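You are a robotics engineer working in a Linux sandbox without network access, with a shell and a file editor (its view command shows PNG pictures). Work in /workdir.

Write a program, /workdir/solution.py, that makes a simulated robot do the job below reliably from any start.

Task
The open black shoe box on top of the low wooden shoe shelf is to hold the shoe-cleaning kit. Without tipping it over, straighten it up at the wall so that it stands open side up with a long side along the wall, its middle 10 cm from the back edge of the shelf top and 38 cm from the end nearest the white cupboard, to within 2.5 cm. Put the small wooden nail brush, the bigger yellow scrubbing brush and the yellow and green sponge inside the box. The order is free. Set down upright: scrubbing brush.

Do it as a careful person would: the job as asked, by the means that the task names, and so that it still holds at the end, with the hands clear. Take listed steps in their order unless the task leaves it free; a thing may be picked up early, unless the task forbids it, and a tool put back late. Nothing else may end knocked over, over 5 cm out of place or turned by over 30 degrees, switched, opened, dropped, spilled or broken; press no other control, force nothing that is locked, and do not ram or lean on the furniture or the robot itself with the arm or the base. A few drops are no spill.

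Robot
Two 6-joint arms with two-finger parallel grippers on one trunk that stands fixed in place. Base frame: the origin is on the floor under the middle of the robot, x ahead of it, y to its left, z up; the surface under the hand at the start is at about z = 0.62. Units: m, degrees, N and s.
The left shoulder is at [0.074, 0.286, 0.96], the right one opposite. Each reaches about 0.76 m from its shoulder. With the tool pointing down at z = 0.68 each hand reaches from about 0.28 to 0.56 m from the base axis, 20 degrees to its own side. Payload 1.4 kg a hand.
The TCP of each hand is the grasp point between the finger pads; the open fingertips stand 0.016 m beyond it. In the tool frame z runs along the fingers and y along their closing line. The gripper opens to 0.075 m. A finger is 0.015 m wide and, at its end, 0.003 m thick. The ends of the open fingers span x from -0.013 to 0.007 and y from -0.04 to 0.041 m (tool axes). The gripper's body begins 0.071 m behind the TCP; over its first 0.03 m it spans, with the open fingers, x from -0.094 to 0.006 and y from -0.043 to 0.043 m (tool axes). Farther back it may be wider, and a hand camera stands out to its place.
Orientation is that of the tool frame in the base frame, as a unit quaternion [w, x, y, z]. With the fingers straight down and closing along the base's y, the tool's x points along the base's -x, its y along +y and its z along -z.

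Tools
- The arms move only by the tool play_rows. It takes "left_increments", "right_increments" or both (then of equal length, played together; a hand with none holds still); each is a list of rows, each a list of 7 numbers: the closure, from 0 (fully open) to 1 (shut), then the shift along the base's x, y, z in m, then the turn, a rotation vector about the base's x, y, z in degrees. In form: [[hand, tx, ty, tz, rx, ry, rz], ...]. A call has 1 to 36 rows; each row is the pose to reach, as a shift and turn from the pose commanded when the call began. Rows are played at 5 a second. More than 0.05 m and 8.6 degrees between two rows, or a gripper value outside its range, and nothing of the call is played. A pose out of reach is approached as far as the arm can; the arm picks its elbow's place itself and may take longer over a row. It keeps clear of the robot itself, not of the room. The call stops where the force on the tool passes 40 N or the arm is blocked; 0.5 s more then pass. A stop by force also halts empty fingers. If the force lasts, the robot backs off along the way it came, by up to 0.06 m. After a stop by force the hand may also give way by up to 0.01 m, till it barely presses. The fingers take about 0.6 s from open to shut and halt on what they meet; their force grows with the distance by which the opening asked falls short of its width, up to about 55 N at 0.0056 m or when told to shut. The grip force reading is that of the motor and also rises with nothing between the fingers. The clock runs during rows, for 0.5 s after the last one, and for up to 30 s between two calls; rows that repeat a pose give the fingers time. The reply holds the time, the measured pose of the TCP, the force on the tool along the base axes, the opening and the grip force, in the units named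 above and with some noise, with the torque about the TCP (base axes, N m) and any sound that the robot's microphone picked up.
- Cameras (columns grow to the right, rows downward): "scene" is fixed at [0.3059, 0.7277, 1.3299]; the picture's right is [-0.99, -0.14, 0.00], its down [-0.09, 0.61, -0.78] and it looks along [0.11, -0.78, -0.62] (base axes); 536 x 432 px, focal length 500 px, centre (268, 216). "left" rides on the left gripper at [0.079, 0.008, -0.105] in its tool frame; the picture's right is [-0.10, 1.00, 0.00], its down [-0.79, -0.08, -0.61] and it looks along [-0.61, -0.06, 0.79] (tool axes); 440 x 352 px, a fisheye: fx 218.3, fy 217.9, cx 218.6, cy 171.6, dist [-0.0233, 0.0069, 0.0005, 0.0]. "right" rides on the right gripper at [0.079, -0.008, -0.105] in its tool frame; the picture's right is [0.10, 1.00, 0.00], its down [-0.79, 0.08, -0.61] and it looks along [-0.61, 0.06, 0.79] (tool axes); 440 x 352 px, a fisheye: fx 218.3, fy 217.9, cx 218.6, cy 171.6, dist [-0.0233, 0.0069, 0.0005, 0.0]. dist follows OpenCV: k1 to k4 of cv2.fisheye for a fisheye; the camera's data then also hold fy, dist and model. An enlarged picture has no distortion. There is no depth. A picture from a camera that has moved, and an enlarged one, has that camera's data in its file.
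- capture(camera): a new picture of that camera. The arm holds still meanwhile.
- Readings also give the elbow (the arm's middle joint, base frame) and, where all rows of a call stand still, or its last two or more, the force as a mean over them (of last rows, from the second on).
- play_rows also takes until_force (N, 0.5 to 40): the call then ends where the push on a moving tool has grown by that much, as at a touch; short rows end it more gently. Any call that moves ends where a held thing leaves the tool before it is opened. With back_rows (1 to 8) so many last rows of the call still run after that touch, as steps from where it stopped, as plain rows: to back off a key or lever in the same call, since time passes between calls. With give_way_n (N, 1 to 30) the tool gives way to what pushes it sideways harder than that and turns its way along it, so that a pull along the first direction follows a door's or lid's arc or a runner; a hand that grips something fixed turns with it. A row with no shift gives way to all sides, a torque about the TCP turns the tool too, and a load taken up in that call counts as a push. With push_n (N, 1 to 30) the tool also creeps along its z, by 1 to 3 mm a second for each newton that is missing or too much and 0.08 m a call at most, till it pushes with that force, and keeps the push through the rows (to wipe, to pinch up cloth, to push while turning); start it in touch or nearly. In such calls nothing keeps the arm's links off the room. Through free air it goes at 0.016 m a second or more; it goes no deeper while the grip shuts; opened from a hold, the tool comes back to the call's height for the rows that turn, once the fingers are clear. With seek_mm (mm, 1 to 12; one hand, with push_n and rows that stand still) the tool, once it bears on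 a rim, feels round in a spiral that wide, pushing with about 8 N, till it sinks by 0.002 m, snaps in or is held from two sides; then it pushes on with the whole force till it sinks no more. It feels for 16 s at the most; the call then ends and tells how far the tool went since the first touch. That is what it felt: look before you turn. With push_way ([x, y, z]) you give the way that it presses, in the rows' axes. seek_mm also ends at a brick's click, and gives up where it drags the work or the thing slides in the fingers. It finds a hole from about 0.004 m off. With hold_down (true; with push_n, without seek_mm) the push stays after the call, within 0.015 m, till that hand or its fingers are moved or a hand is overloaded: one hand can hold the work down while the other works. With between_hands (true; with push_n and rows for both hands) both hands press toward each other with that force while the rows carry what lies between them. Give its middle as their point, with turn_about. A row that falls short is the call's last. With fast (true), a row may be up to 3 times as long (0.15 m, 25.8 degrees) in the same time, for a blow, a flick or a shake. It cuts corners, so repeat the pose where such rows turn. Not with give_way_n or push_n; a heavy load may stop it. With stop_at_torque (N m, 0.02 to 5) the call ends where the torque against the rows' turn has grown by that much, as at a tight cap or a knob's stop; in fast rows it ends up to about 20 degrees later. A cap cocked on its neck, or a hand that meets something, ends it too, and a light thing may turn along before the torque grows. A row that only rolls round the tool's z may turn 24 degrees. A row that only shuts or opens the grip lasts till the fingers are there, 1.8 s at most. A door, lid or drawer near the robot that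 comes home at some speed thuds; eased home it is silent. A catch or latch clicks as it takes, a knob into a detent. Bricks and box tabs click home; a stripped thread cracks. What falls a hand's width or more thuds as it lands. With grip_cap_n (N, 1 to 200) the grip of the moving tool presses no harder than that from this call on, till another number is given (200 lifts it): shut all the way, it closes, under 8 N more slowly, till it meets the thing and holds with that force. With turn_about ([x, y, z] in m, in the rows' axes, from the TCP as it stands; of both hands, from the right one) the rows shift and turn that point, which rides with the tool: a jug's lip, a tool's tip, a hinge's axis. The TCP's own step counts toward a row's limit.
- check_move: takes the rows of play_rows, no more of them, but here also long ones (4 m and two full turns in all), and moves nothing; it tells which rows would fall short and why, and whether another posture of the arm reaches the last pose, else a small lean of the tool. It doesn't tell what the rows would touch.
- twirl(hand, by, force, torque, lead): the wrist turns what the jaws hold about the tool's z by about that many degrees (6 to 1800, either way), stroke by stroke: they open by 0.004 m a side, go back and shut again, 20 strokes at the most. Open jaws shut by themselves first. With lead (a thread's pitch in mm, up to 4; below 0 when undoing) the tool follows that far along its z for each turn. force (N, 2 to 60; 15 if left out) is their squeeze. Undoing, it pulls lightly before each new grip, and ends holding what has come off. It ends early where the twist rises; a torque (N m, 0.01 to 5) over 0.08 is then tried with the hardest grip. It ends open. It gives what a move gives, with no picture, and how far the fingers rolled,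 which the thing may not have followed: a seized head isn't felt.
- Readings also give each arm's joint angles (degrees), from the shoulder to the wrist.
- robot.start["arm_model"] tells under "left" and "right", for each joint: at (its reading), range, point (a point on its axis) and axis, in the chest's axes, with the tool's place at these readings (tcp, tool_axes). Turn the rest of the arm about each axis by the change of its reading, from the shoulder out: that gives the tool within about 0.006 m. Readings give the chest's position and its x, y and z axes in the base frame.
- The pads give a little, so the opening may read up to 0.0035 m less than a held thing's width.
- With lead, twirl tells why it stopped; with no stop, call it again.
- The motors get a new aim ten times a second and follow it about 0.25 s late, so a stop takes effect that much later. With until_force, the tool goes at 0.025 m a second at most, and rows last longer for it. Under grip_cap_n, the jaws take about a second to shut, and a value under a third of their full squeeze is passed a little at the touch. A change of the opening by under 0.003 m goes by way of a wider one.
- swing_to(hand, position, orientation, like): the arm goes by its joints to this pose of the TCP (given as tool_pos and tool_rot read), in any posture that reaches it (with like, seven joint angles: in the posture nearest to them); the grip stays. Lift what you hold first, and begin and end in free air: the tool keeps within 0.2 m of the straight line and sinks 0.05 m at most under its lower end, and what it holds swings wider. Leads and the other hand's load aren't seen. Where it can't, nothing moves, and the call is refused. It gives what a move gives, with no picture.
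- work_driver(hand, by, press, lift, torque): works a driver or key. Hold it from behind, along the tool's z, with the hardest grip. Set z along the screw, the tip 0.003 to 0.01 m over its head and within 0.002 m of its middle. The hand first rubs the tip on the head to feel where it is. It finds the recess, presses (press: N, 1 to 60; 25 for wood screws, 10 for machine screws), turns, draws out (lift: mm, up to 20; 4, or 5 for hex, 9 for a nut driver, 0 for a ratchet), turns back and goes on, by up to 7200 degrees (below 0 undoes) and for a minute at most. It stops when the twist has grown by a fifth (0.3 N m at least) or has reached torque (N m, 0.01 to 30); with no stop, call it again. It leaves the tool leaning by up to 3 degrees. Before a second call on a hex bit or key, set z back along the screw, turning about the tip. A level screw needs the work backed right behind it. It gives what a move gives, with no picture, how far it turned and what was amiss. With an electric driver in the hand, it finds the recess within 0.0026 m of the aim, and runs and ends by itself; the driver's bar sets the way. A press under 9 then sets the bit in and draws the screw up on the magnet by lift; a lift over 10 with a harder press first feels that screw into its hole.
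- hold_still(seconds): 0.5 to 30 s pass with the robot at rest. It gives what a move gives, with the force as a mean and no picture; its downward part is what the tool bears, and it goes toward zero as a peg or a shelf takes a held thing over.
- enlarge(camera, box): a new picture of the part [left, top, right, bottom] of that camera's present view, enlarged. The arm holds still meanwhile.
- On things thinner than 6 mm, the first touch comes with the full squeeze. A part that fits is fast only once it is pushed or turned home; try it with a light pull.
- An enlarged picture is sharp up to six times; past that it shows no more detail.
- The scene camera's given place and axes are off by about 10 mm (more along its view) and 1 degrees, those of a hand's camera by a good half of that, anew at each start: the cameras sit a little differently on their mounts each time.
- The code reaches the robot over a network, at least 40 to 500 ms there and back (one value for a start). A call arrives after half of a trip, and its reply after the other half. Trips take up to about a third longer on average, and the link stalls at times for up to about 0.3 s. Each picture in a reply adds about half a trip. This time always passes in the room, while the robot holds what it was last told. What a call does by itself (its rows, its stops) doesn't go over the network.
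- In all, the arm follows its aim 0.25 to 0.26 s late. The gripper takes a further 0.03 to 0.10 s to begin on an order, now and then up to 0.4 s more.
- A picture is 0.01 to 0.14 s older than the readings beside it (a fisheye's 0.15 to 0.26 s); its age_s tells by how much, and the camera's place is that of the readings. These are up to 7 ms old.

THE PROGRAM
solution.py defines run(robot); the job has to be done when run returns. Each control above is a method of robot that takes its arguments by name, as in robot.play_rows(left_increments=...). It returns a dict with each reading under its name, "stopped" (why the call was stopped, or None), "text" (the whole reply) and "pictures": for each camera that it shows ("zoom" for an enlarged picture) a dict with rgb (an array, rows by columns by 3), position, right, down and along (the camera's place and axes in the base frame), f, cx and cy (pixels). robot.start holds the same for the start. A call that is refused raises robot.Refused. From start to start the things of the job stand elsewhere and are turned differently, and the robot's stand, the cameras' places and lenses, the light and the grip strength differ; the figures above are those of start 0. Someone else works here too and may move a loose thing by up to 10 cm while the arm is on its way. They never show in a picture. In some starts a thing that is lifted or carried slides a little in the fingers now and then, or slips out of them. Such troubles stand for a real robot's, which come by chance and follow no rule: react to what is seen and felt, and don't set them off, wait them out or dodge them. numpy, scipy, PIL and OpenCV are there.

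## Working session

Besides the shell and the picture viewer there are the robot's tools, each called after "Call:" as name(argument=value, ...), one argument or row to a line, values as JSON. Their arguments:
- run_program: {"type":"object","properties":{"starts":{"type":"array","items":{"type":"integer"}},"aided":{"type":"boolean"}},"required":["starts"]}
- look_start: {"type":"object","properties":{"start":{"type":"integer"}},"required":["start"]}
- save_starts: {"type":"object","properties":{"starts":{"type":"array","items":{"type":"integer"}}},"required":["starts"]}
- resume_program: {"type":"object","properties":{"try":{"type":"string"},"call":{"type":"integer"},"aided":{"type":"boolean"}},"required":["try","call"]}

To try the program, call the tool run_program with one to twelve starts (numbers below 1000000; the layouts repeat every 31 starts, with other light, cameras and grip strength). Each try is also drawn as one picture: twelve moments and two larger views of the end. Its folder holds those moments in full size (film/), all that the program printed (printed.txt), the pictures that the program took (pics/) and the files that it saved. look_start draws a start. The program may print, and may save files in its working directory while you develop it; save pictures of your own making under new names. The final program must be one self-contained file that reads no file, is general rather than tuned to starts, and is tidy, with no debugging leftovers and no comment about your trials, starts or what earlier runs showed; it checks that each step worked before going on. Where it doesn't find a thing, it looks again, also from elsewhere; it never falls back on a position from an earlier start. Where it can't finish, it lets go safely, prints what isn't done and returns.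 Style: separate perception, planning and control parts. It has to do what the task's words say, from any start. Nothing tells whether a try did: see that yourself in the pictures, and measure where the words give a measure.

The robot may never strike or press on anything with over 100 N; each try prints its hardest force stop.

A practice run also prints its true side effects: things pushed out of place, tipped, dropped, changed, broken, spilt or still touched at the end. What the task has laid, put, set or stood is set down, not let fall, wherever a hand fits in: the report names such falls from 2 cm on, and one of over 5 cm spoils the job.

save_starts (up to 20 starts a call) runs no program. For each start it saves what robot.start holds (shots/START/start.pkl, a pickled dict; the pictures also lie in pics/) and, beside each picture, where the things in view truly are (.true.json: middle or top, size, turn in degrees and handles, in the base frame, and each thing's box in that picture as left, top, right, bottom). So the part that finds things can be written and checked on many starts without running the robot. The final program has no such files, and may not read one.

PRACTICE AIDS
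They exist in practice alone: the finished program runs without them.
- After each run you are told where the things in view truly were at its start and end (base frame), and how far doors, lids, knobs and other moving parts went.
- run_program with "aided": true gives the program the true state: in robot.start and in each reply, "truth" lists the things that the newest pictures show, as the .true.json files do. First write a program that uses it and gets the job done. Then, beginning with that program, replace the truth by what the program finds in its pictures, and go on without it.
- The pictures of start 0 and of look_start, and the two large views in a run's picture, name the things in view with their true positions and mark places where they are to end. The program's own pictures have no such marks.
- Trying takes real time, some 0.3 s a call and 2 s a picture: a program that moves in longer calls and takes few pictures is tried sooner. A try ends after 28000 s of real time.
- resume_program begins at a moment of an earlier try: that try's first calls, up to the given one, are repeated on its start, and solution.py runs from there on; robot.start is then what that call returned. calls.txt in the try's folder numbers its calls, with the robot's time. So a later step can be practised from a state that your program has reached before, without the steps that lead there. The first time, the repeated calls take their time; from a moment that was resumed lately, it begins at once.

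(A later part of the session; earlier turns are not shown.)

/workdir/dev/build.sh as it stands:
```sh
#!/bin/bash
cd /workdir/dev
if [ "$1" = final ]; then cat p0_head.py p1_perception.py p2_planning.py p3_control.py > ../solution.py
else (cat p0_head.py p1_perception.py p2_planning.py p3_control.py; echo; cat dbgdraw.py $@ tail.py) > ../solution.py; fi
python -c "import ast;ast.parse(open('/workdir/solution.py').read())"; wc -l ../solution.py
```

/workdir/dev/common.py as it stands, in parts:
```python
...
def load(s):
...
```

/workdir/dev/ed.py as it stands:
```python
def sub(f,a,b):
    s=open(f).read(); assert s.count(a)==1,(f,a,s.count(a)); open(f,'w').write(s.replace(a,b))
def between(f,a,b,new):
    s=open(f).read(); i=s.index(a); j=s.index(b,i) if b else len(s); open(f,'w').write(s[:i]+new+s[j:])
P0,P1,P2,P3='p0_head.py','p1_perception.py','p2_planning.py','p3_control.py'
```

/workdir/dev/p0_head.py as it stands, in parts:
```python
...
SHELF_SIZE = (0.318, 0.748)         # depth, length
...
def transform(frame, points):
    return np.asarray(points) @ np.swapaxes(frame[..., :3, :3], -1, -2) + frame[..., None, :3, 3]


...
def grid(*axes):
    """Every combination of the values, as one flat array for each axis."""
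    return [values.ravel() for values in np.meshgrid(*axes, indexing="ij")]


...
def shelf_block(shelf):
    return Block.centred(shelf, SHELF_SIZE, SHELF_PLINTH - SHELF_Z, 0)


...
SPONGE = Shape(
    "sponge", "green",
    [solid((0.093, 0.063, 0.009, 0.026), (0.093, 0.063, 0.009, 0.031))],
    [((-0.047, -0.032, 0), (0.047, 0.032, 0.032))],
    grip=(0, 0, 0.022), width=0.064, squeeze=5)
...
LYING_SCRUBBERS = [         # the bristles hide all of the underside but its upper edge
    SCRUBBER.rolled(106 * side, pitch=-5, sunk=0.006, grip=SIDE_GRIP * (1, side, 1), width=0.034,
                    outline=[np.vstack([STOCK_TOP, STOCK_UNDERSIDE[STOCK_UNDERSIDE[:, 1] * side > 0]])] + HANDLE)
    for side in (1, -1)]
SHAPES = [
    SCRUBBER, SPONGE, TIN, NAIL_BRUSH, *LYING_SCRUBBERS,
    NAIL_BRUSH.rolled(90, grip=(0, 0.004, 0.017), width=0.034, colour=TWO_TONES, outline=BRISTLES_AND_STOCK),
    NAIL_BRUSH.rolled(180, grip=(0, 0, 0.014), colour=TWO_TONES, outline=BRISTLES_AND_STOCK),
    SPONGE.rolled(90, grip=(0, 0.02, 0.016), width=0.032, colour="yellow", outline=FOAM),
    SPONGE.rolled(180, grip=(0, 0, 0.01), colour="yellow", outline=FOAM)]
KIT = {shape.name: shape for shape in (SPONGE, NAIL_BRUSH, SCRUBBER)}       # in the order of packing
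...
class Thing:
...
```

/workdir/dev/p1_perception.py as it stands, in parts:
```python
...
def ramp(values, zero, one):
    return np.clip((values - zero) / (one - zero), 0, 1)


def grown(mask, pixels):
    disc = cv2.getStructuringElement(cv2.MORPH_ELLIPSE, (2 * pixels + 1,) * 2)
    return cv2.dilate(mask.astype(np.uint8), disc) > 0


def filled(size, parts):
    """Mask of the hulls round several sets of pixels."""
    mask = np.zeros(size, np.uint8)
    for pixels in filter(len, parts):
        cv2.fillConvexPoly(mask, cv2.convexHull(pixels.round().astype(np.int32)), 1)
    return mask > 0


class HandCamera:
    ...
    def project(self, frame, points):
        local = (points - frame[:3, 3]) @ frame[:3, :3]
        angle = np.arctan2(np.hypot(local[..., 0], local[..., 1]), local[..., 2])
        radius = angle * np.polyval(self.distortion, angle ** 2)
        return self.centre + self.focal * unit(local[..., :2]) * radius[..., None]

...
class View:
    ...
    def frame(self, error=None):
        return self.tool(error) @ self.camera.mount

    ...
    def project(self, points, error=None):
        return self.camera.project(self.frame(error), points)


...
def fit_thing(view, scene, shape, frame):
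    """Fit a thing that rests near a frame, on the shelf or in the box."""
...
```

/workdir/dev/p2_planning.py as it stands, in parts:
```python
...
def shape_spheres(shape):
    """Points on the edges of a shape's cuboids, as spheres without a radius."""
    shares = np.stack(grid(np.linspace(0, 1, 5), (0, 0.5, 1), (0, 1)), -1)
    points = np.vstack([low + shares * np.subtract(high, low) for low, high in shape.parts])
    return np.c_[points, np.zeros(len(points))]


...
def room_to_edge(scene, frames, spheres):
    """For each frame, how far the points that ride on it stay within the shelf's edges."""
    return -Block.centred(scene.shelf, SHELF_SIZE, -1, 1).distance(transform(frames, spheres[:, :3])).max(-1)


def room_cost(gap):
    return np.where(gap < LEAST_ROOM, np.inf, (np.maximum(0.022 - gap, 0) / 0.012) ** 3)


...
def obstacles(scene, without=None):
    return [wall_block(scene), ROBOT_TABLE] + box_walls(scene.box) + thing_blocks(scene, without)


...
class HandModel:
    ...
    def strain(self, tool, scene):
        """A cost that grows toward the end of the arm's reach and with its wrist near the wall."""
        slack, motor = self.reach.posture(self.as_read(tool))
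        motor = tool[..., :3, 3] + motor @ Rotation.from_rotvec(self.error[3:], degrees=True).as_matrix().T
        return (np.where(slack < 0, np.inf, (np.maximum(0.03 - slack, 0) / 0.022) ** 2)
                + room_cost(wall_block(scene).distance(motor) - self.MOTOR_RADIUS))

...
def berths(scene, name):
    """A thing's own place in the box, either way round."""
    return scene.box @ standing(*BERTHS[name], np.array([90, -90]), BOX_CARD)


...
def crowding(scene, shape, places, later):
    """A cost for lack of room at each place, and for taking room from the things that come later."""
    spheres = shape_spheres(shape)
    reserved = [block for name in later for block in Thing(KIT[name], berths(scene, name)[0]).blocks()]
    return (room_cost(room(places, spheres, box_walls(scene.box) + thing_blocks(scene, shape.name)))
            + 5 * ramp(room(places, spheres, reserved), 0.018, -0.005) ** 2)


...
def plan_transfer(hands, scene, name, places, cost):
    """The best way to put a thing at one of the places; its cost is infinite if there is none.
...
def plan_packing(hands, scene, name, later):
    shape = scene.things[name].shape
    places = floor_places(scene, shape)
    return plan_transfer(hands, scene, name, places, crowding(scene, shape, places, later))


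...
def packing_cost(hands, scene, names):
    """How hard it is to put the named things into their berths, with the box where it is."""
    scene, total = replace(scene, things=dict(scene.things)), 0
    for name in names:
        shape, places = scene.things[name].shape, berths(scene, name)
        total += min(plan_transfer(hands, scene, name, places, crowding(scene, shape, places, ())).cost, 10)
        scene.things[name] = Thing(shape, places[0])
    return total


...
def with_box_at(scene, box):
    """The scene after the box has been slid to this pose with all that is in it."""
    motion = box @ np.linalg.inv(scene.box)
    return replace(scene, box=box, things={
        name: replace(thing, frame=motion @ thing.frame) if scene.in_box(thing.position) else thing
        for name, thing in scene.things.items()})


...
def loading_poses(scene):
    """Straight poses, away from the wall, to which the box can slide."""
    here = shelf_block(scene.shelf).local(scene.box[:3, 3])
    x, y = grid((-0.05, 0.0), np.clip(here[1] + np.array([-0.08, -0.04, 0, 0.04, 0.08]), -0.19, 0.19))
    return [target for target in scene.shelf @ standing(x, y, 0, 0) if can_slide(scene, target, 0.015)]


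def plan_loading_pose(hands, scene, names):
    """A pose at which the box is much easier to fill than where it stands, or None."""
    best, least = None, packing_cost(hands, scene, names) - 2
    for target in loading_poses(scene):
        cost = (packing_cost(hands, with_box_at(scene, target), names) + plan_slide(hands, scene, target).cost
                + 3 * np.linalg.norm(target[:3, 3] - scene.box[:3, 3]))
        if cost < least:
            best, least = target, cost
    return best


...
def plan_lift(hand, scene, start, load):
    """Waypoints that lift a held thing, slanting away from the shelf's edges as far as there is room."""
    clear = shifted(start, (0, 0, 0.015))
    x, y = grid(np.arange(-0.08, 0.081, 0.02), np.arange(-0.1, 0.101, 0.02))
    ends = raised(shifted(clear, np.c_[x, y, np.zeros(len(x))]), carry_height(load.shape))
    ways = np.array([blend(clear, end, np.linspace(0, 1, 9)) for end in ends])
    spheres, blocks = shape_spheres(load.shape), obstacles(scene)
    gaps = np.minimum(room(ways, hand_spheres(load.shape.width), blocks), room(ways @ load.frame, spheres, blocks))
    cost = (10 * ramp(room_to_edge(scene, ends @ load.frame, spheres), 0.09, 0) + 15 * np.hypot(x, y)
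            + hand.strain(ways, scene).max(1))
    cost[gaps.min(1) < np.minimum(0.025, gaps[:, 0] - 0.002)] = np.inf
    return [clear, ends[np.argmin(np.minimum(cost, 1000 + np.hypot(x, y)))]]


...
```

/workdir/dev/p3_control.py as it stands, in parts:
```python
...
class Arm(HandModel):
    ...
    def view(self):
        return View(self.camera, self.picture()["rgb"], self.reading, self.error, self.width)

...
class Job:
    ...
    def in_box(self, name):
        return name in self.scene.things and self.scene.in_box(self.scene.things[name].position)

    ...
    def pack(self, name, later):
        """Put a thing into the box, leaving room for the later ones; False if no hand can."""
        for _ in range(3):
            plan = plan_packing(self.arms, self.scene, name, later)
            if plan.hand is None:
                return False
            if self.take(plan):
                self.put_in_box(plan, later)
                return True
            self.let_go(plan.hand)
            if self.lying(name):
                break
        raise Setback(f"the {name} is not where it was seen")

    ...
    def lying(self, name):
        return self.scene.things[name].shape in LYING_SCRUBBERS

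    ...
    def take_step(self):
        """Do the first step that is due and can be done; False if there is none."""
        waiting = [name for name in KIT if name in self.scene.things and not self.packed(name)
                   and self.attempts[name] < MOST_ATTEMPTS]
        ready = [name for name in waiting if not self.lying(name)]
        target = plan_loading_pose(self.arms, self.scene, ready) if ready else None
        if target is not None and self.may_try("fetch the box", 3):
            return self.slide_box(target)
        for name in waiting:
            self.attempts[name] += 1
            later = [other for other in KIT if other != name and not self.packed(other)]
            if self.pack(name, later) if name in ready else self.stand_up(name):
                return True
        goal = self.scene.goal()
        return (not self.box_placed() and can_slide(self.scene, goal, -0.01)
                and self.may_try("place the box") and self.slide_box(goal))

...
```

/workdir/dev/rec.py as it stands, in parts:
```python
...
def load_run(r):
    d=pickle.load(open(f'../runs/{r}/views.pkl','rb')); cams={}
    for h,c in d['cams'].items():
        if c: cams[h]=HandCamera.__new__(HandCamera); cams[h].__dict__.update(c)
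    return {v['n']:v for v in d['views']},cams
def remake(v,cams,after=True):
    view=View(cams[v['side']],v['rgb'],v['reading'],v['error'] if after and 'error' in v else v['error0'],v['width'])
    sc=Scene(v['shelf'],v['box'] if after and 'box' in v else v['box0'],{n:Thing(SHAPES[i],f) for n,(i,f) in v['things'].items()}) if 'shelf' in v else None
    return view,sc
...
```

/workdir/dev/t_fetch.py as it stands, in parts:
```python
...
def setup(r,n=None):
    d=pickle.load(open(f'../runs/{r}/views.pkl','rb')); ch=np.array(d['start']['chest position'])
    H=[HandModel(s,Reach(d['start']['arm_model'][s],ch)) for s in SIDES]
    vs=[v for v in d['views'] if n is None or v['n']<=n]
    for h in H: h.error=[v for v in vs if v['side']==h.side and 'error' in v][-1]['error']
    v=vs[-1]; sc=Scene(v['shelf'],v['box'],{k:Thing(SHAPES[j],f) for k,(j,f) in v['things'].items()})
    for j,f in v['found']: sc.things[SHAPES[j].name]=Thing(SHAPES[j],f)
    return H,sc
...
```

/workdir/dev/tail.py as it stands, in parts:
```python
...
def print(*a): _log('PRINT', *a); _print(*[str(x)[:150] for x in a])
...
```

```bash
cd /workdir/dev; mkdir -p old/v24; cp p?_*.py old/v24/; python - <<'E'
from ed import *
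sub(P2,'''def room_cost(gap):''','''def fall_cost(scene, points):
    """A cost for holding a thing where, should it slip, it may tumble off the shelf; the wall guards the back."""
    local = shelf_block(scene.shelf).local(points)
    within = np.minimum(SHELF_SIZE[0] / 2 + local[..., 0], SHELF_SIZE[1] / 2 - np.abs(local[..., 1]))
    return 14 * np.maximum(1.3 - within / 0.1, 0) ** 2


def room_cost(gap):''')
sub(P2,'''    """How hard it is to put the named things into their berths, with the box where it is."""
    scene, total = replace(scene, things=dict(scene.things)), 0
    for name in names:
        shape, places = scene.things[name].shape, berths(scene, name)
        total += min(plan_transfer(hands, scene, name, places, crowding(scene, shape, places, ())).cost, 10)
        scene.things[name] = Thing(shape, places[0])
    return total
''','''    """With the box where it is, how hard it is to pack the named things and how risky to lift the first."""
    scene, total = replace(scene, things=dict(scene.things)), 0
    for k, name in enumerate(names):
        thing, places = scene.things[name], berths(scene, name)
        plan = plan_transfer(hands, scene, name, places, crowding(scene, thing.shape, places, ()))
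        if plan.cost > 6:
            plan = plan_packing(hands, scene, name, names[k + 1:])
            total += 6
        total += min(plan.cost, 15)
        if k == 0:
            lifted = thing.frame if plan.hand is None else plan_lift(
                plan.hand, scene, thing.frame @ plan.take, Thing(thing.shape, np.linalg.inv(plan.take)))[-1]
            total += fall_cost(scene, lifted[:3, 3])
        scene.things[name] = Thing(thing.shape, places[0])
    return total
''')
sub(P2,'''    spheres, blocks = shape_spheres(load.shape), obstacles(scene)
''','''    spheres, blocks = shape_spheres(load.shape), obstacles(scene, load.shape.name)
''')
sub(P2,'''    cost = (10 * ramp(room_to_edge(scene, ends @ load.frame, spheres), 0.09, 0) + 15 * np.hypot(x, y)
            + hand.strain(ways, scene).max(1))
''','''    cost = fall_cost(scene, ends[:, :3, 3]) + 15 * np.hypot(x, y) + hand.strain(ways, scene).max(1)
''')
sub(P2,'np.clip(here[1] + np.array([-0.08, -0.04, 0, 0.04, 0.08]), -0.19, 0.19))','np.unique(np.clip(here[1] + np.arange(-0.12, 0.121, 0.04), -0.19, 0.19)))')
sub(P2,'"""A pose at which the box is much easier to fill than where it stands, or None."""','"""A pose at which the box is much easier or safer to fill than where it stands, or None."""')
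sub(P2,'''    best, least = None, packing_cost(hands, scene, names) - 2
    for target in loading_poses(scene):
''','''    best, least = None, packing_cost(hands, scene, names) - 2
    for target in loading_poses(scene) if least > 0 else ():
''')
sub(P3,'"fetch the box", 3','"fetch the box", 4')
E
python t_fetch.py 024_start135 | tail -8
cat > t_fetch2.py <<'E'
from t_fetch import *
from multiprocessing import Pool
def one(r):
    d=pickle.load(open(f'../runs/{r}/views.pkl','rb')); out=[]; vs=d['views']
    for i,v in enumerate(vs[:-1]):
        if v['where'].startswith('survey') and v['side']=='right' and not vs[i+1]['where'].startswith('survey'):
            H,sc=setup(r,v['n'])
            sc.things={k:Thing(SHAPES[j],f) for k,(j,f) in vs[i+1]['things'].items()}
            names=[n for n in KIT if n in sc.things and not sc.in_box(sc.things[n].position) and sc.things[n].shape not in LYING_SCRUBBERS]
            if not names: continue
            t0=time.time(); t=plan_loading_pose(H,sc,names); t0=time.time()-t0
            def margin(sc):
                p=plan_packing(H,sc,names[0],names[1:]); th=sc.things[names[0]]
                if p.hand is None: return 'none'
                e=plan_lift(p.hand,sc,th.frame@p.take,Thing(th.shape,np.linalg.inv(p.take)))[-1]; l=shelf_block(sc.shelf).local(e[:3,3])
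                return '%.0f/%.1f'%(1000*min(0.159+l[0],0.374-abs(l[1])),p.cost)
            was='*' if 'slide' in vs[i+1]['where'] else ''
            out.append(names[0][:2]+was+' '+margin(sc)+('' if t is None else ' F(%.0f %.0f) %s %.0fs'%(*(1000*(t-sc.box)[:2,3]),margin(with_box_at(sc,t)),t0)))
    return r[9:]+' '+' | '.join(out)
if __name__=='__main__':
    rs=[os.path.basename(r) for a in sys.argv[1:] for r in sorted(glob.glob(f'../runs/{a}_*'))]
    with Pool(4) as p: print('\n'.join(p.map(one,rs)))
E
OMP_NUM_THREADS=1 python t_fetch2.py 016 020
```

```text
gap [np.float64(0.209477480543914), np.float64(0.017955960258020487)]
[-0.05  0.11  0.  ] 9.542007325320974 0.03125 [np.float64(3.5420073253209736)]
[-0.05  0.15  0.  ] 9.473558617965969 0.03125 [np.float64(3.473558617965969)]
[-0.05  0.19  0.  ] 9.54200732532097 0.03125 [np.float64(3.542007325320969)]
[0.   0.11 0.  ] 9.54200732532095 0.03125 [np.float64(3.5420073253209505)]
[0.   0.15 0.  ] 9.674628004655242 0.03125 [np.float64(3.6746280046552418)]
[0.   0.19 0.  ] 10.045230486992125 0.03125 [np.float64(4.045230486992124)]
[-0.05  0.11  0.  ] 9.262970447540283
62 sp 109/0.3 | na 124/0.4 | sc 118/0.3
63 sp 114/1.4 | na 122/0.9 | sc 64/0.7 F(-36 -40) 124/0.6 5s
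64 sp 89/1.0 | na 119/1.2 | sc 123/1.3
65 sp 130/0.8 | na 140/0.3 | sc 117/0.3
66 sp 120/0.6 | na 123/2.1 | na* 125/2.7 F(1 40) 125/0.3 3s | na 125/0.3 | sc 61/0.3 F(3 -40) 121/0.3 5s
67 sp 104/0.3 | na 137/0.4 | sc 78/0.3 F(-14 -40) 118/0.3 6s
68 sp* 125/3.0 F(-38 0) 125/2.6 2s | sp 125/2.6 | na 131/0.7 | sc 91/0.6
69 sp 111/0.8 | na 117/0.4 | sc 27/0.7 F(-5 -80) 127/0.6 5s
70 sp 109/0.4 | na 187/0.6 | sc 120/0.5
71 sp 113/1.4 | na 181/3.5 | sc 96/0.7
72 sp* 117/1.9 F(-57 0) 117/1.0 4s | sp 117/1.0 | na 123/0.6 | sc 74/0.9 F(-1 -40) 114/1.5 7s
73 sp 121/0.3 | na 113/0.4 | sc 80/0.4 F(7 -40) 120/0.5 5s
74 sp* 125/2.4 F(-21 -0) 125/2.4 8s | sp 126/2.4 | na 115/1.0 | sc 58/0.5 F(1 -80) 116/0.8 4s
75 sp 128/1.4 | na 124/0.6 | sc 98/0.6
76 sp* 95/2.7 F(-67 -0) 95/1.3 6s | sp 96/1.5 | na 126/1.0 | sc 38/0.4 F(-9 -80) 118/0.7 4s
77 sp 124/1.0 | na 129/1.0 | sc 105/0.5
78 sp 107/0.3 | na 112/0.4 | sc 75/0.5 F(-19 -40) 115/0.8 4s
79 sp 116/0.3 | na 125/0.3 | sc 78/0.5 F(16 -40) 118/0.5 4s
80 sp 117/0.7 | na 122/0.3 | sc 95/0.5
81 sp 114/1.3 | na 127/0.6 | sc 102/0.8
```

```bash
cd /workdir/dev; python - <<'E'
from ed import *
sub(P3,'''            if self.lying(name):
                break
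''','''            if self.lying(name) or plan_loading_pose(self.arms, self.scene, [name]) is not None:
                break
''')
sub(P2,'''    x, y = grid((-0.05, 0.0), np.unique(np.clip(here[1] + np.arange(-0.12, 0.121, 0.04), -0.19, 0.19)))
''','''    x, y = grid((-0.05, 0.0), np.unique(np.clip(here[1] + np.linspace(-0.12, 0.12, 7), -0.19, 0.19)))
''')
E
./build.sh
```

```text
1941 ../solution.py
```

Call:
run_program(
  starts=[135,131,64,101,69,74],
  aided=true,
)

```text
start 135: the program ran to its end; ended at 278 s after 161 calls; force stops 0; side effects: none; picture: runs/025_start135/film.png
truly, at the start (base frame, m): shoe box middle [0.418, -0.036, 0.678], turned 105.0 degrees; shoe shelf top top [0.475, -0.1, 0.62], turned -90.0 degrees; nail brush middle [0.349, -0.274, 0.637], turned 180.0 degrees; shoe box top [0.418, -0.036, 0.624], turned 105.0 degrees; scrubbing brush middle [0.47, 0.194, 0.662], turned -2.0 degrees; sponge middle [0.377, -0.378, 0.636]; neutral polish lid middle [0.534, -0.42, 0.639], turned 0.0 degrees; neutral shoe polish tin middle [0.534, -0.42, 0.63], turned 0.0 degrees
truly, at the end (base frame, m): shoe box middle [0.533, -0.103, 0.678], turned 90.0 degrees; nail brush middle [0.495, -0.077, 0.641], turned -89.0 degrees; shoe box top [0.533, -0.103, 0.624], turned 90.0 degrees; scrubbing brush middle [0.563, -0.047, 0.666], turned -91.0 degrees; sponge middle [0.532, -0.192, 0.64]; neutral polish lid middle [0.534, -0.42, 0.639], turned 0.0 degrees; neutral shoe polish tin middle [0.534, -0.42, 0.63], turned 0.0 degrees
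truly, parts that move: shoe dryer door turns from 0 (shut) to 110 (open) degrees: 0 at the start, 0 to 0 on the way, 0 at the end; shoe dryer knob turns from 0 (shut) to 90 (open) degrees: 0 at the start, 0 to 0 on the way, 0 at the end; pedal bin lid turns from 0 (shut) to 94 (open) degrees: -0 at the start, -0 to -0 on the way, -0 at the end
Done.

start 131: the program ran to its end; ended at 282 s after 160 calls; force stops 0; side effects: none; picture: runs/025_start131/film.png
truly, at the start (base frame, m): shoe box middle [0.431, 0.063, 0.678], turned 105.0 degrees; shoe shelf top top [0.475, -0.05, 0.62], turned -90.0 degrees; nail brush middle [0.374, -0.194, 0.637], turned 174.0 degrees; shoe box top [0.431, 0.063, 0.624], turned 105.0 degrees; scrubbing brush middle [0.437, 0.297, 0.662], turned 0.0 degrees; sponge middle [0.388, -0.379, 0.636]
truly, at the end (base frame, m): shoe box middle [0.533, -0.053, 0.678], turned 91.0 degrees; nail brush middle [0.504, -0.026, 0.641], turned -90.0 degrees; shoe box top [0.533, -0.053, 0.624], turned 91.0 degrees; scrubbing brush middle [0.567, 0.006, 0.666], turned -90.0 degrees; sponge middle [0.534, -0.141, 0.64]; neutral polish lid middle [0.57, -0.333, 0.639], turned 0.0 degrees; neutral shoe polish tin middle [0.57, -0.333, 0.63], turned 0.0 degrees
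truly, parts that move: pedal bin lid turns from 0 (shut) to 94 (open) degrees: -0 at the start, -0 to -0 on the way, -0 at the end; shoe dryer knob turns from 0 (shut) to 90 (open) degrees: 0 at the start, 0 to 0 on the way, 0 at the end
Done.

start 64: the program ran to its end; ended at 232 s after 151 calls; force stops 0; side effects: none; picture: runs/025_start64/film.png
truly, at the start (base frame, m): shoe box middle [0.36, -0.023, 0.678], turned 105.0 degrees; shoe shelf top top [0.425, -0.05, 0.62], turned -90.0 degrees; nail brush middle [0.365, -0.24, 0.637], turned 0.0 degrees; shoe box top [0.36, -0.023, 0.624], turned 105.0 degrees; scrubbing brush middle [0.516, 0.282, 0.662], turned 10.0 degrees; sponge middle [0.395, -0.336, 0.636]; neutral polish lid middle [0.545, -0.37, 0.639], turned 0.0 degrees; neutral shoe polish tin middle [0.545, -0.37, 0.63], turned 0.0 degrees
truly, at the end (base frame, m): shoe box middle [0.484, -0.053, 0.678], turned 91.0 degrees; shoe shelf top top [0.425, -0.05, 0.62], turned -90.0 degrees; nail brush middle [0.458, -0.007, 0.641], turned 90.0 degrees; shoe box top [0.484, -0.053, 0.624], turned 91.0 degrees; scrubbing brush middle [0.527, -0.066, 0.666], turned -90.0 degrees; sponge middle [0.453, -0.144, 0.64]; neutral polish lid middle [0.545, -0.37, 0.639], turned 0.0 degrees; neutral shoe polish tin middle [0.545, -0.37, 0.63], turned 0.0 degrees
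truly, parts that move: pedal bin lid turns from 0 (shut) to 94 (open) degrees: -0 at the start, -0 to -0 on the way, -0 at the end
Done.

start 101: the program ran to its end; ended at 254 s after 143 calls; force stops 0; side effects: none; picture: runs/025_start101/film.png
truly, at the start (base frame, m): shoe box middle [0.458, -0.025, 0.678], turned 105.0 degrees; shoe shelf top top [0.475, -0.05, 0.62], turned -90.0 degrees; nail brush middle [0.523, -0.239, 0.637], turned 10.0 degrees; shoe box top [0.458, -0.025, 0.624], turned 105.0 degrees; scrubbing brush middle [0.444, 0.264, 0.662], turned -178.0 degrees; sponge middle [0.446, -0.328, 0.636]; neutral polish lid middle [0.591, -0.37, 0.639], turned 0.0 degrees; neutral shoe polish tin middle [0.591, -0.37, 0.63], turned 0.0 degrees
truly, at the end (base frame, m): shoe box middle [0.533, -0.057, 0.678], turned 91.0 degrees; nail brush middle [0.496, -0.018, 0.641], turned 91.0 degrees; shoe box top [0.533, -0.057, 0.624], turned 91.0 degrees; scrubbing brush middle [0.563, -0.002, 0.666], turned 90.0 degrees; sponge middle [0.525, -0.146, 0.64]; neutral polish lid middle [0.591, -0.37, 0.639], turned 0.0 degrees; neutral shoe polish tin middle [0.591, -0.37, 0.63], turned 0.0 degrees
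truly, parts that move: pedal bin lid turns from 0 (shut) to 94 (open) degrees: -0 at the start, -0 to -0 on the way, -0 at the end
Done.

start 69: the program ran to its end; ended at 330 s after 160 calls; force stops 0; side effects: none; picture: runs/025_start69/film.png
truly, at the start (base frame, m): shoe box middle [0.431, 0.063, 0.678], turned 105.0 degrees; shoe shelf top top [0.475, -0.05, 0.62], turned -90.0 degrees; nail brush middle [0.374, -0.194, 0.637], turned 174.0 degrees; shoe box top [0.431, 0.063, 0.624], turned 105.0 degrees; scrubbing brush middle [0.437, 0.297, 0.662], turned 0.0 degrees; sponge middle [0.388, -0.379, 0.636]; neutral polish lid middle [0.57, -0.333, 0.639], turned 0.0 degrees; neutral shoe polish tin middle [0.57, -0.333, 0.63], turned 0.0 degrees
truly, at the end (base frame, m): shoe box middle [0.534, -0.052, 0.678], turned 90.0 degrees; shoe shelf top top [0.475, -0.05, 0.62], turned -90.0 degrees; nail brush middle [0.507, -0.017, 0.641], turned -89.0 degrees; shoe box top [0.534, -0.052, 0.624], turned 90.0 degrees; scrubbing brush middle [0.57, 0.005, 0.666], turned -90.0 degrees; sponge middle [0.536, -0.139, 0.64]; neutral polish lid middle [0.57, -0.333, 0.639], turned 0.0 degrees; neutral shoe polish tin middle [0.57, -0.333, 0.63], turned 0.0 degrees
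truly, parts that move: pedal bin lid turns from 0 (shut) to 94 (open) degrees: -0 at the start, -0 to -0 on the way, -0 at the end
Done.

start 74: the program ran to its end; ended at 707 s after 362 calls; force stops 0; side effects: sponge tipped; picture: runs/025_start74/film.png
truly, at the start (base frame, m): shoe box middle [0.497, 0.091, 0.678], turned 105.0 degrees; shoe shelf top top [0.525, 0.0, 0.62], turned -90.0 degrees; nail brush middle [0.402, -0.138, 0.637], turned -4.0 degrees; shoe box top [0.497, 0.091, 0.624], turned 105.0 degrees; scrubbing brush middle [0.446, 0.335, 0.662], turned -15.0 degrees; sponge middle [0.454, -0.328, 0.636]
truly, at the end (base frame, m): shoe box middle [0.582, -0.004, 0.678], turned 90.0 degrees; shoe shelf top top [0.525, 0.0, 0.62], turned -90.0 degrees; nail brush middle [0.504, -0.177, 0.637], turned 0.0 degrees; shoe box top [0.582, -0.004, 0.624], turned 90.0 degrees; scrubbing brush middle [0.568, 0.042, 0.666], turned -120.0 degrees; sponge middle [0.56, -0.095, 0.657]; neutral polish lid middle [0.62, -0.286, 0.639], turned 0.0 degrees; neutral shoe polish tin middle [0.62, -0.286, 0.63], turned 0.0 degrees
truly, parts that move: pedal bin lid turns from 0 (shut) to 94 (open) degrees: -0 at the start, -0 to -0 on the way, -0 at the end
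Setback: the hand did not get over the sponge.
Setback: the sponge is out of view.
Setback: the sponge is out of view.
Setback: the sponge is out of view.
Setback: the sponge is out of view.
Setback: the sponge is out of view.
Setback: stopped in row 11 (right hand): the held thing left the tool; the commanded pose is now the measured one.
Setback: the nail brush could not be set down in the box.
Setback: the sponge is out of view.
Not done: the sponge is not set down in the box.
```

```bash
cd /workdir/runs/025_start74; awk -F'#' '{n=$2+0} n>=29 && n<=105 || (/PRINT/ && p) {print; p=1; next} {p=0}' log.txt | sed -E 's/e\([^)]*\) ?//g; s/pack>//; s/ agree//' | cut -c1-170
```

```text
  #29 look 0.87 0.26 box (-1 0 0d) | nai3 1.00 (-1 1 1d) | pol2 1.00 (620 -288 -2d) | scr0 1.00 (-1 -0 -0d) | spo1 1.00 (-2 -1 0d)
#30 63s take>withdraw>travel l n4 g0.00  p(415 310 964) -4/11/1 F(-5 -2 -2) w74.7/0  
#31 66s take>travel r n15 g0.00  p(454 -308 702) -78/9/-8 F(-5 0 2) w75.1/0  
  #32 look 0.00 0.00 box (-1 0 0d) | spo1 1.00 (-1 0 0d)
#33 68s take r n5 g0.00  p(452 -328 702) -79/9/-8 F(-2 1 2) w75.1/0  
#34 70s take r n4 g0.00  p(452 -329 691) -79/9/-8 F(-4 0 2) w75.1/0  
#35 71s take r n4 g0.00  p(452 -328 679) -78/10/-8 F(-7 0 4) w75.1/0  
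  #36 look 0.00 0.00 box (-1 0 0d) | spo1 1.00 (-1 0 0d)
#37 73s take r n4 g0.00  p(454 -329 668) -78/10/-8 F(-4 1 1) w75.1/0  
#38 75s take r n4 g0.00  p(457 -329 658) -78/10/-7 F(-1 0 2) w75.1/0  
#39 76s take r n4 g0.00  p(452 -328 647) -78/10/-8 F(-1 -1 2) w75.1/0  
#40 78s take r n3 g1.00 grip_=5 p(451 -328 646) -78/10/-8 F(1 -1 1) w55.9/4  
#41 81s take r n11 g1.00  p(485 -252 786) -78/10/-9 F(-0 -2 -3) w53.6/4  
#42 87s travel r n24 g1.00  p(502 -72 818) 76/6/-18 F(3 2 -2) w53.6/4  
#43 88s travel r n4 g1.00  p(504 -56 820) 89/5/-18 F(2 1 -1) w53.6/4  
  #45 look 0.81 0.00 box (-2 0 0d)
#46 92s bring_down r n7 g1.00  p(500 23 810) 89/4/-21 F(-5 -6 0) w53.6/4  
  #47 look 0.94 0.73 box (-2 0 0d) STAYS True
  #48 look 0.42 0.00 box (-2 0 0d)
#49 94s bring_down r n5 g1.00  p(496 22 785) 90/3/-20 F(-0 0 2) w53.6/4  
#50 96s bring_down r n6 g1.00  p(498 22 748) 90/3/-20 F(-1 -1 0) w53.6/4  
#51 97s bring_down r n6 g1.00  p(494 19 700) 90/3/-20 F(-2 -3 2) w53.6/4  
#52 99s bring_down r n5 g1.00  p(497 21 670) 90/3/-20 F(-1 0 1) w53.6/3  
  #53 look 0.94 0.70 box (-2 0 0d) STAYS True
#54 101s bring_down r n4 g1.00  p(496 20 658) 90/3/-20 F(-4 -4 3) w53.6/4  
#55 103s release r n3 g0.00  p(496 20 659) 90/3/-20 F(-1 0 1) w75.1/0  
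#56 104s release r n4 g0.00  p(492 16 658) 90/2/-19 F(3 4 -3) w75.1/0  
  #57 look 0.58 0.00 box (-2 1 0d) | refit spo 0.14 (-20 3)
#58 106s release r n4 g0.00  p(491 16 660) 90/2/-19 F(3 3 -3) w75.1/0  
#59 107s release r n4 g0.00  p(492 16 670) 90/2/-19 F(2 3 -3) w75.1/0  
#60 109s release r n4 g0.00  p(492 17 680) 90/2/-19 F(7 8 -4) w75.1/0  
#61 110s release r n6 g0.00  p(492 17 718) 91/2/-19 F(4 4 -2) w75.1/0  
  #62 look 0.54 0.00 box (-2 1 0d) | refit spo 0.89 (-13 -1)
#63 112s release r n6 g0.00  p(497 20 692) 90/4/-20 F(-5 -4 3) w75.1/0  
#64 114s release r n5 g0.00  p(498 21 676) 90/4/-20 F(-8 -4 4) w75.1/0  
#65 116s release r n5 g0.00  p(496 19 657) 90/4/-19 F(-6 -4 5) w75.1/0  
#66 117s release r n4 g0.00  p(496 19 658) 90/4/-19 F(1 2 -1) w75.1/0  
  #67 look 0.15 0.00 box (-21 1 -4d) | refit spo 0.00 (-0 0)
#68 118s release r n4 g0.00  p(490 15 658) 91/3/-19 F(6 7 -5) w75.1/0  
#69 120s release r n4 g0.00  p(491 17 666) 91/3/-19 F(2 2 -4) w75.1/0  
#70 121s release r n4 g0.00  p(493 20 681) 90/4/-19 F(3 3 -3) w75.1/0  
#71 123s release r n6 g0.00  p(493 20 718) 90/4/-20 F(4 4 -2) w75.1/0  
  #72 look 0.23 0.00 box (-20 1 -4d) | refit spo 0.01 (0 -2)
#73 125s release r n6 g0.00  p(496 17 693) 90/4/-20 F(-4 -3 2) w75.1/0  
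#74 127s release r n5 g0.00  p(496 14 667) 90/4/-19 F(-5 -4 3) w75.1/0  
#75 128s release r n4 g0.00  p(498 15 659) 90/3/-19 F(-2 -1 2) w75.1/0  
#76 130s release r n4 g0.00  p(495 12 660) 91/3/-19 F(4 4 -3) w75.1/0  
  #77 look 0.24 0.00 box (-20 1 -4d) | refit spo 0.00 (-8 0)
#78 131s release r n4 g0.00  p(493 10 664) 91/3/-18 F(4 5 -3) w75.1/0  
#79 132s release r n4 g0.00  p(493 10 672) 91/3/-19 F(3 3 -2) w75.1/0  
#80 134s release r n4 g0.00  p(494 12 683) 91/3/-19 F(4 2 -2) w75.1/0  
#81 136s release r n6 g0.00  p(494 13 720) 91/3/-19 F(8 6 -4) w75.1/0  
  #82 look 0.33 0.00 box (-20 1 -4d) | refit spo 0.00 (-8 14)
#83 138s release r n6 g0.00  p(498 17 693) 91/6/-20 F(-3 -2 2) w75.1/0  
#84 139s release r n5 g0.00  p(496 10 667) 91/6/-19 F(-3 -3 2) w75.1/0  
#85 141s release r n4 g0.00  p(498 14 658) 91/6/-19 F(-2 -0 2) w75.1/0  
#86 142s release r n4 g0.00  p(496 12 659) 92/5/-19 F(5 4 -4) w75.1/0  
  #87 look 0.61 0.00 box (-20 2 -4d) | refit spo 0.00 (-1 -0)
#88 144s release r n4 g0.00  p(494 11 662) 92/5/-19 F(5 4 -3) w75.1/0  
#89 145s release r n4 g0.00  p(494 11 671) 92/5/-19 F(6 5 -2) w75.1/0  
#90 147s release r n4 g0.00  p(496 13 681) 92/6/-19 F(5 5 -4) w75.1/0  
#91 148s release r n6 g0.00  p(495 12 719) 92/5/-19 F(4 3 -2) w75.1/0  
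  #92 look 0.69 0.00 box (-20 2 -4d) | refit spo 0.00 (-6 12)
#93 151s release r n7 g0.00  p(492 10 794) 92/5/-18 F(-3 -2 -2) w75.1/0  
#94 152s release r n3 g0.00  p(492 10 794) 92/5/-18 F(1 -0 -2) w75.1/0  
#95 154s release>search>travel l n10 g0.00  p(482 154 831) -4/2/1 F(-6 2 -0) w74.7/0  
  #96 look 0.14 0.00 box (-20 2 -4d) | spo MISSING
#97 158s release>search>withdraw>travel l n10 g0.00  p(417 305 956) -5/7/-1 F(3 -1 -1) w74.7/0  
#98 162s release>search>travel r n16 g0.00  p(455 -5 838) 3/13/-1 F(-5 -4 -1) w75.1/0  
  #99 look 0.99 0.88 box (-20 2 -4d) | spo MISSING
#100 166s release>search>withdraw>travel r n13 g0.00  p(437 -310 955) 2/9/0 F(3 1 0) w75.1/0  
  #102 look 0.89 0.44 box (-12 2 0d) | nai3 0.98 (-16 2 0d) | pol2 1.00 (608 -289 -5d) | scr0 1.00 (-11 -0 0d) | spo MISSING | spo MISSING
#103 171s survey>search>travel l n9 g0.00  p(471 154 837) -5/3/-0 F(-7 2 -0) w74.7/0  
  #104 look 0.33 0.05 box (-12 2 0d) | spo MISSING
#105 174s survey>search>travel l n7 g0.00  p(564 198 833) -5/19/-1 F(-3 0 0) w74.7/0  
```

```bash
cd /workdir/runs/025_start74; awk -F'#' '{n=$2+0} n>=12 && n<=28 || (/PRINT/ && p) {print; p=1; next} {p=0}' log.txt | sed -E 's/pack>//; s/ agree//' | cut -c1-150; grep "#29 \|#32 \|#45 \|#48 \|#57 \|#62 \|#67 \|#99 " log.txt | cut -c1-100; echo; grep -A14 "pack>travel r" ../020_start74/log.txt | head -24 | sed -E 's/pack>//; s/ agree//' | cut -c1-130 | tail -12; cd /workdir/dev; python rec.py 025_start74 36 48 57 62 72 99
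```

```text
  #12 look e(-3 -2 -1|-0.3 2.1 4.3) e(-2 -2 -1|0.9 1.4 1.0) 0.95 0.78 box (-2 1 -0d) | nai3 1.00 (-1 1 1d) | pol2 1.00 (621 -288 11d) | scr0 1.00 (-1 
#13 27s slide_box>travel l n14 g0.00  p(414 70 800) -79/10/2 F(-5 2 0) w75.1/0  
  #15 look e(0 6 -1|2.0 2.2 4.6) e(-2 -2 -1|1.0 1.3 0.9) 0.86 0.10 box (-1 1 -0d)
#16 30s slide_box l n5 g0.52  p(408 56 779) -80/12/2 F(0 0 2) w35.9/0  
#17 32s slide_box l n5 g0.52  p(406 58 760) -80/13/2 F(0 -0 2) w35.9/0  
#18 33s slide_box l n5 g0.52  p(404 59 734) -79/12/1 F(-2 1 2) w35.9/0  
#19 35s slide_box l n5 g0.52  p(403 60 717) -79/12/1 F(-4 3 1) w35.9/0  
#20 37s slide_box l n3 g1.00 grip_=40 p(405 58 716) -80/13/1 F(-2 0 1) w2.6/39  
  #21 look e(-2 -2 -1|1.0 1.4 1.0) 0.92 0.71 box (-0 1 -0d) STAYS True
#22 40s slide_box l n11 g1.00  p(391 81 716) -94/12/3 F(4 -4 1) w2.6/39  
#23 42s slide_box l n4 g1.00  p(384 82 716) -95/12/3 F(4 -1 1) w2.6/39  
#24 43s slide_box>let_go l n3 g0.60  p(378 86 714) -95/12/2 F(0 0 0) w29.6/0  
#25 45s slide_box>let_go l n7 g0.60  p(371 91 790) -95/11/0 F(0 -0 -2) w29.6/0  
#26 46s slide_box>let_go l n3 g0.00  p(373 89 792) -95/11/1 F(2 -1 -1) w74.7/0  
#27 50s survey>withdraw>travel l n16 g0.00  p(409 295 962) -5/11/-2 F(-3 -0 -2) w74.7/0  
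  #29 look e(-4 -2 -1|-0.6 2.3 4.2) e(-3 -2 -1|0.9 1.3 1.0) agree 0.87 0.26 box (-1 0 0d) | nai3 1.0
  #32 look e(2 -2 -0|1.3 1.5 1.0) agree 0.00 0.00 box (-1 0 0d) | spo1 1.00 (-1 0 0d)
  #45 look e(-4 -1 -2|-0.9 2.0 4.2) e(1 -17 -1|5.2 2.0 3.2) agree 0.81 0.00 box (-2 0 0d)
  #48 look e(2 -17 0|4.6 1.8 1.6) agree 0.42 0.00 box (-2 0 0d)
  #57 look e(2 -12 0|4.8 1.9 1.4) agree 0.58 0.00 box (-2 1 0d) | refit spo 0.14 (-20 3)
  #62 look e(1 -16 -0|3.9 1.6 1.3) agree 0.54 0.00 box (-2 1 0d) | refit spo 0.89 (-13 -1)
  #67 look e(1 -12 0|3.9 1.5 1.1) agree 0.15 0.00 box (-21 1 -4d) | refit spo 0.00 (-0 0)
  #99 look e(-26 -3 -2|-0.9 1.9 -2.9) agree 0.99 0.88 box (-20 2 -4d) | spo MISSING

  #53 look e(-2 -9 -4|-0.0 2.1 1.3) 0.74 0.60 box (-1 1 -0d) | refit spo 0.00 (0 0)
#54 98s release r n4 g0.00  p(492 12 664) 88/8/-20 F(4 4 -3) w74.7/0  
#55 100s release r n4 g0.00  p(492 12 670) 88/8/-20 F(5 4 -3) w74.7/0  
#56 101s release r n4 g0.00  p(494 12 682) 88/8/-20 F(5 4 -3) w74.7/0  
--
#75 139s travel r n17 g1.00  p(452 -62 835) 88/18/-1 F(-1 -1 -0) w35.5/36  
  #77 look e(-2 0 -3|-0.8 2.3 4.4) e(-0 -11 -0|0.4 1.2 0.9) 0.88 0.67 box (-1 1 -0d)
#78 143s bring_down r n11 g1.00  p(450 124 801) 89/32/-2 F(-10 -10 -0) w35.5/36  
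  #79 look e(3 -13 -3|0.2 1.5 1.2) 0.98 1.00 box (-1 1 -0d)
#80 144s bring_down r n5 g1.00  p(446 129 780) 89/32/-2 F(1 -1 2) w35.5/36  
#81 146s bring_down r n6 g1.00  p(442 125 738) 89/31/-1 F(-2 -3 1) w35.5/35  
#82 148s bring_down r n6 g1.00  p(444 126 694) 89/32/-1 F(-5 -5 1) w35.5/36  
```

View /workdir/view/m.png

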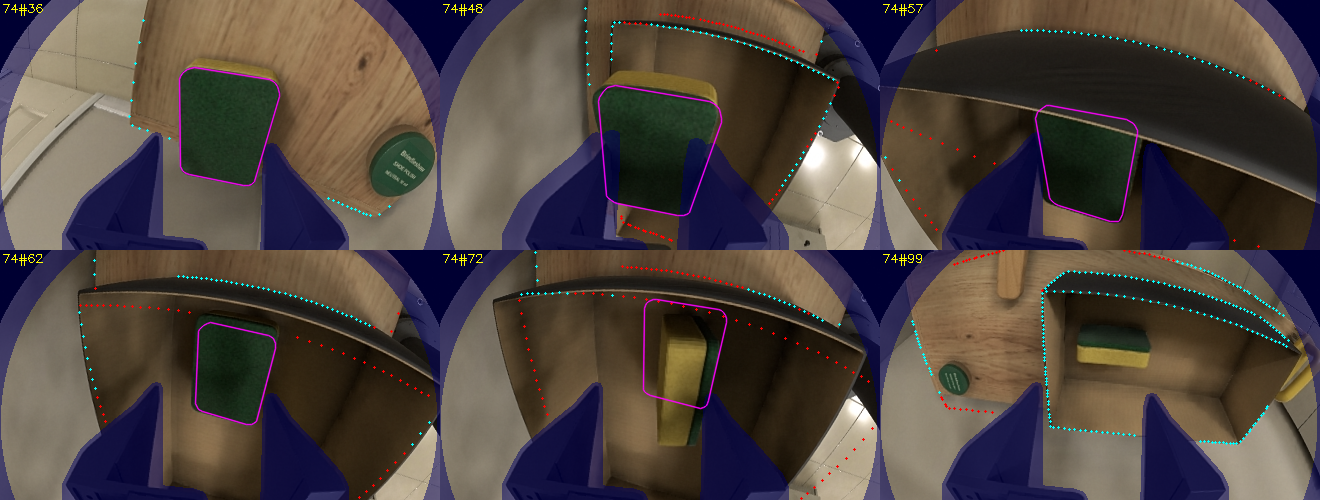

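```bash
cd /workdir/dev; cat > t_hook.py <<'E'
from rec import *
from multiprocessing import Pool
def one(r):
    out=[]
    try: V,cams=load_run(r)
    except Exception: return out
    vs=[v for v in V.values() if v['where'].endswith('release') and v['found'] and v['found'][0][0]==1 and 'sponge' in v['truth']]
    for v in vs:
        if v['reading'][2,3]<0.69: continue
        try: view,sc=remake(v,cams)
        except Exception as e: return out
        th=fit_thing(view,sc,SPONGE,sc.things['sponge'].frame)
        body=filled(view.clear.shape,[view.project(transform(th.frame,p)) for p in SPONGE.outline])
        patch=view.likely['green']&view.clear&grown(body,40)
        out.append((r,v['n'],v['truth']['sponge']['centre'][2],th.score,np.sum(patch&~grown(body,4))/body.sum(),np.sum(patch&~grown(body,8))/body.sum(),patch.sum()/(body&view.clear).sum()))
    return out
if __name__=='__main__':
    rs=[os.path.basename(r) for r in sorted(glob.glob('../runs/*'))]
    with Pool(4) as p: o=sum(p.map(one,rs),[])
    print(len(o))
    for x in o:
        if x[2]>0.642 or x[4]>0.015: print('%s #%d z%.3f score %.2f spill %.3f %.3f area %.2f'%x)
E
OMP_NUM_THREADS=1 python t_hook.py
```

```text
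0
```

```bash
cd /workdir/dev; sed -i "s/v\['where'\].endswith('release')/'release' in v['where'] and 'search' not in v['where']/" t_hook.py; OMP_NUM_THREADS=1 python t_hook.py 2>&1 | tail -40
```

```text
91
014_start19 #37 z0.666 score 0.57 spill 0.117 0.053 area 1.19
018_start37 #77 z0.657 score 0.14 spill 0.011 0.005 area 0.16
018_start37 #87 z0.657 score 0.13 spill 0.010 0.005 area 0.16
023_start108 #37 z0.636 score 1.00 spill 0.166 0.166 area 1.16
023_start108 #47 z0.636 score 1.00 spill 0.172 0.172 area 1.18
023_start108 #57 z0.636 score 1.00 spill 0.173 0.173 area 1.17
023_start108 #67 z0.636 score 1.00 spill 0.171 0.171 area 1.17
025_start74 #62 z0.640 score 0.89 spill 0.061 0.010 area 1.15
025_start74 #72 z0.661 score 0.01 spill 0.035 0.031 area 0.14
025_start74 #82 z0.657 score 0.00 spill 0.033 0.026 area 0.19
025_start74 #92 z0.657 score 0.00 spill 0.034 0.028 area 0.19
```

```bash
cd /workdir/runs/025_start74; awk -F'#' '{n=$2+0} n>=106 || (/PRINT/ && p) {print; p=1; next} {p=0}' log.txt | grep "PRINT\|nai\|spo\|grip_\|stopped" | sed -E 's/e\([^)]*\) ?//g; s/pack>//; s/ agree//; s/\| pol2[^|]*//; s/\| scr0[^|]*//' | cut -c1-140
```

```text
  #106 look 0.76 0.68 box (-12 2 0d) | spo8 0.91 (-1 7 -1d)
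  #109 look 0.96 0.89 box (-12 2 0d) | spo8 0.93 (-13 -0 2d)
PRINT Setback: the hand did not get over the sponge.
  #117 look 0.91 0.50 box (-10 1 0d) | nai3 0.98 (-12 2 1d) 
  #120 look 0.81 0.00 box (-10 1 0d) | spo MISSING
PRINT Setback: the sponge is out of view.
  #123 look 0.92 0.50 box (-7 1 0d) | nai3 1.00 (-7 1 0d) | spo MISSING | spo MISSING
  #125 look 0.45 0.03 box (-7 1 0d) | spo MISSING
  #127 look 0.76 0.69 box (-7 1 0d) | spo8 1.00 (2 6 -2d)
#137 260s slide_box l n3 g1.00 grip_=40 p(407 81 724) -90/12/1 F(0 -2 2) w3.0/36  
  #146 look 0.86 0.44 box (-7 -0 0d) | nai3 0.94 (-7 1 1d) 
  #149 look 0.74 0.38 box (-7 -0 0d) | spo MISSING
PRINT Setback: the sponge is out of view.
  #154 look 0.87 0.00 box (-5 -0 0d) | nai3 0.94 (-5 0 0d) | spo MISSING | spo MISSING
  #156 look 0.56 0.00 box (-5 -0 0d) | spo MISSING
  #158 look 1.00 1.00 box (-5 -0 0d) | spo MISSING
  #160 look 0.79 0.48 box (-5 -0 0d) | spo8 0.81 (2 8 -1d)
  #163 look 0.77 0.00 box (-5 -0 0d) | spo MISSING
PRINT Setback: the sponge is out of view.
  #168 look 0.83 0.00 box (-3 -0 0d) | nai3 1.00 (-4 0 0d) | spo MISSING | spo MISSING
  #170 look 0.60 0.42 box (-3 -0 0d) | spo MISSING
  #172 look 0.98 0.93 box (-3 -0 0d) | spo MISSING
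  #174 look 0.90 0.76 box (-3 -0 0d) | spo8 0.83 (-4 7 -1d)
  #177 look 0.77 0.00 box (-3 -0 0d) | spo MISSING
PRINT Setback: the sponge is out of view.
  #180 look 0.87 0.00 box (-2 -0 0d) | nai3 1.00 (-2 1 1d) | spo MISSING | spo MISSING
  #182 look 0.63 0.53 box (-2 -0 0d) | spo MISSING
  #184 look 0.69 0.57 box (-2 -0 0d) | spo8 0.91 (-5 4 -0d)
  #188 look 0.77 0.00 box (-2 -0 0d) | spo MISSING
PRINT Setback: the sponge is out of view.
  #191 look 0.83 0.10 box (-1 0 0d) | nai3 1.00 (-1 1 1d) | spo MISSING | spo MISSING
  #193 look 0.37 0.00 box (-1 0 0d) | nai3 0.94 (-6 -0 1d)
  #197 look 0.28 0.00 box (-1 0 0d) | nai3 0.72 (-5 -1 0d)
#201 420s take r n3 g1.00 grip_=40 p(401 -133 649) -5/42/2 F(-1 -0 3) w35.2/34  
#202 423s take r n11 g1.00  p(476 -136 795) -6/41/1 F(-1 -0 -0) w0.0/5 stopped in row 11 (right hand): the held thing left the tool; the com
PRINT Setback: stopped in row 11 (right hand): the held thing left the tool; the commanded pose is now the measured one.
  #208 look 0.80 0.20 box (-1 0 0d) | nai3 0.94 (-1 -0 2d) | spo MISSING | spo MISSING
  #210 look 0.80 0.22 box (-1 0 0d) | nai3 1.00 (0 -1 0d)
  #214 look 0.57 0.08 box (-1 0 0d) | nai3 1.00 (0 -0 -0d)
#218 463s take r n3 g1.00 grip_=40 p(491 -104 648) -26/-6/10 F(-0 1 1) w36.6/35  
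PRINT Setback: the nail brush could not be set down in the box.
  #267 look 0.62 0.16 box (-0 4 -1d) | refit nai 0.81 (1 -5)
  #272 look 0.58 0.13 box (-0 4 -1d) | refit nai 0.90 (1 -3)
  #278 look 0.82 0.00 box (-1 2 -0d) | nai6 0.95 (-53 96 -57d) | spo MISSING | spo MISSING
#286 569s slide_box l n3 g1.00 grip_=40 p(390 74 719) -94/12/2 F(0 -0 2) w2.6/37  
  #295 look 0.89 0.26 box (-3 1 1d) | spo8 0.66 (2 0 2d)
  #298 look 0.70 0.07 box (-3 1 1d) | spo MISSING
PRINT Setback: the sponge is out of view.
  #303 look 0.88 0.28 box (-2 1 0d) | spo MISSING | spo MISSING
#313 626s take l n3 g1.00 grip_=50 p(445 336 689) -20/10/1 F(-1 0 2) w25.2/47  
  #339 look 0.88 0.32 box (-1 1 0d) | spo MISSING | spo MISSING
#347 680s slide_box r n3 g1.00 grip_=40 p(384 50 719) 90/21/-1 F(-2 -2 2) w2.6/38  
  #357 look 0.87 0.53 box (0 -0 0d) | spo MISSING | spo MISSING
  #359 look 0.92 0.74 box (0 -0 0d) | nai6 0.73 (45 26 -70d) 
  #362 look 0.85 0.53 box (-0 0 0d) | spo MISSING | spo MISSING
PRINT Not done: the sponge is not set down in the box.
```

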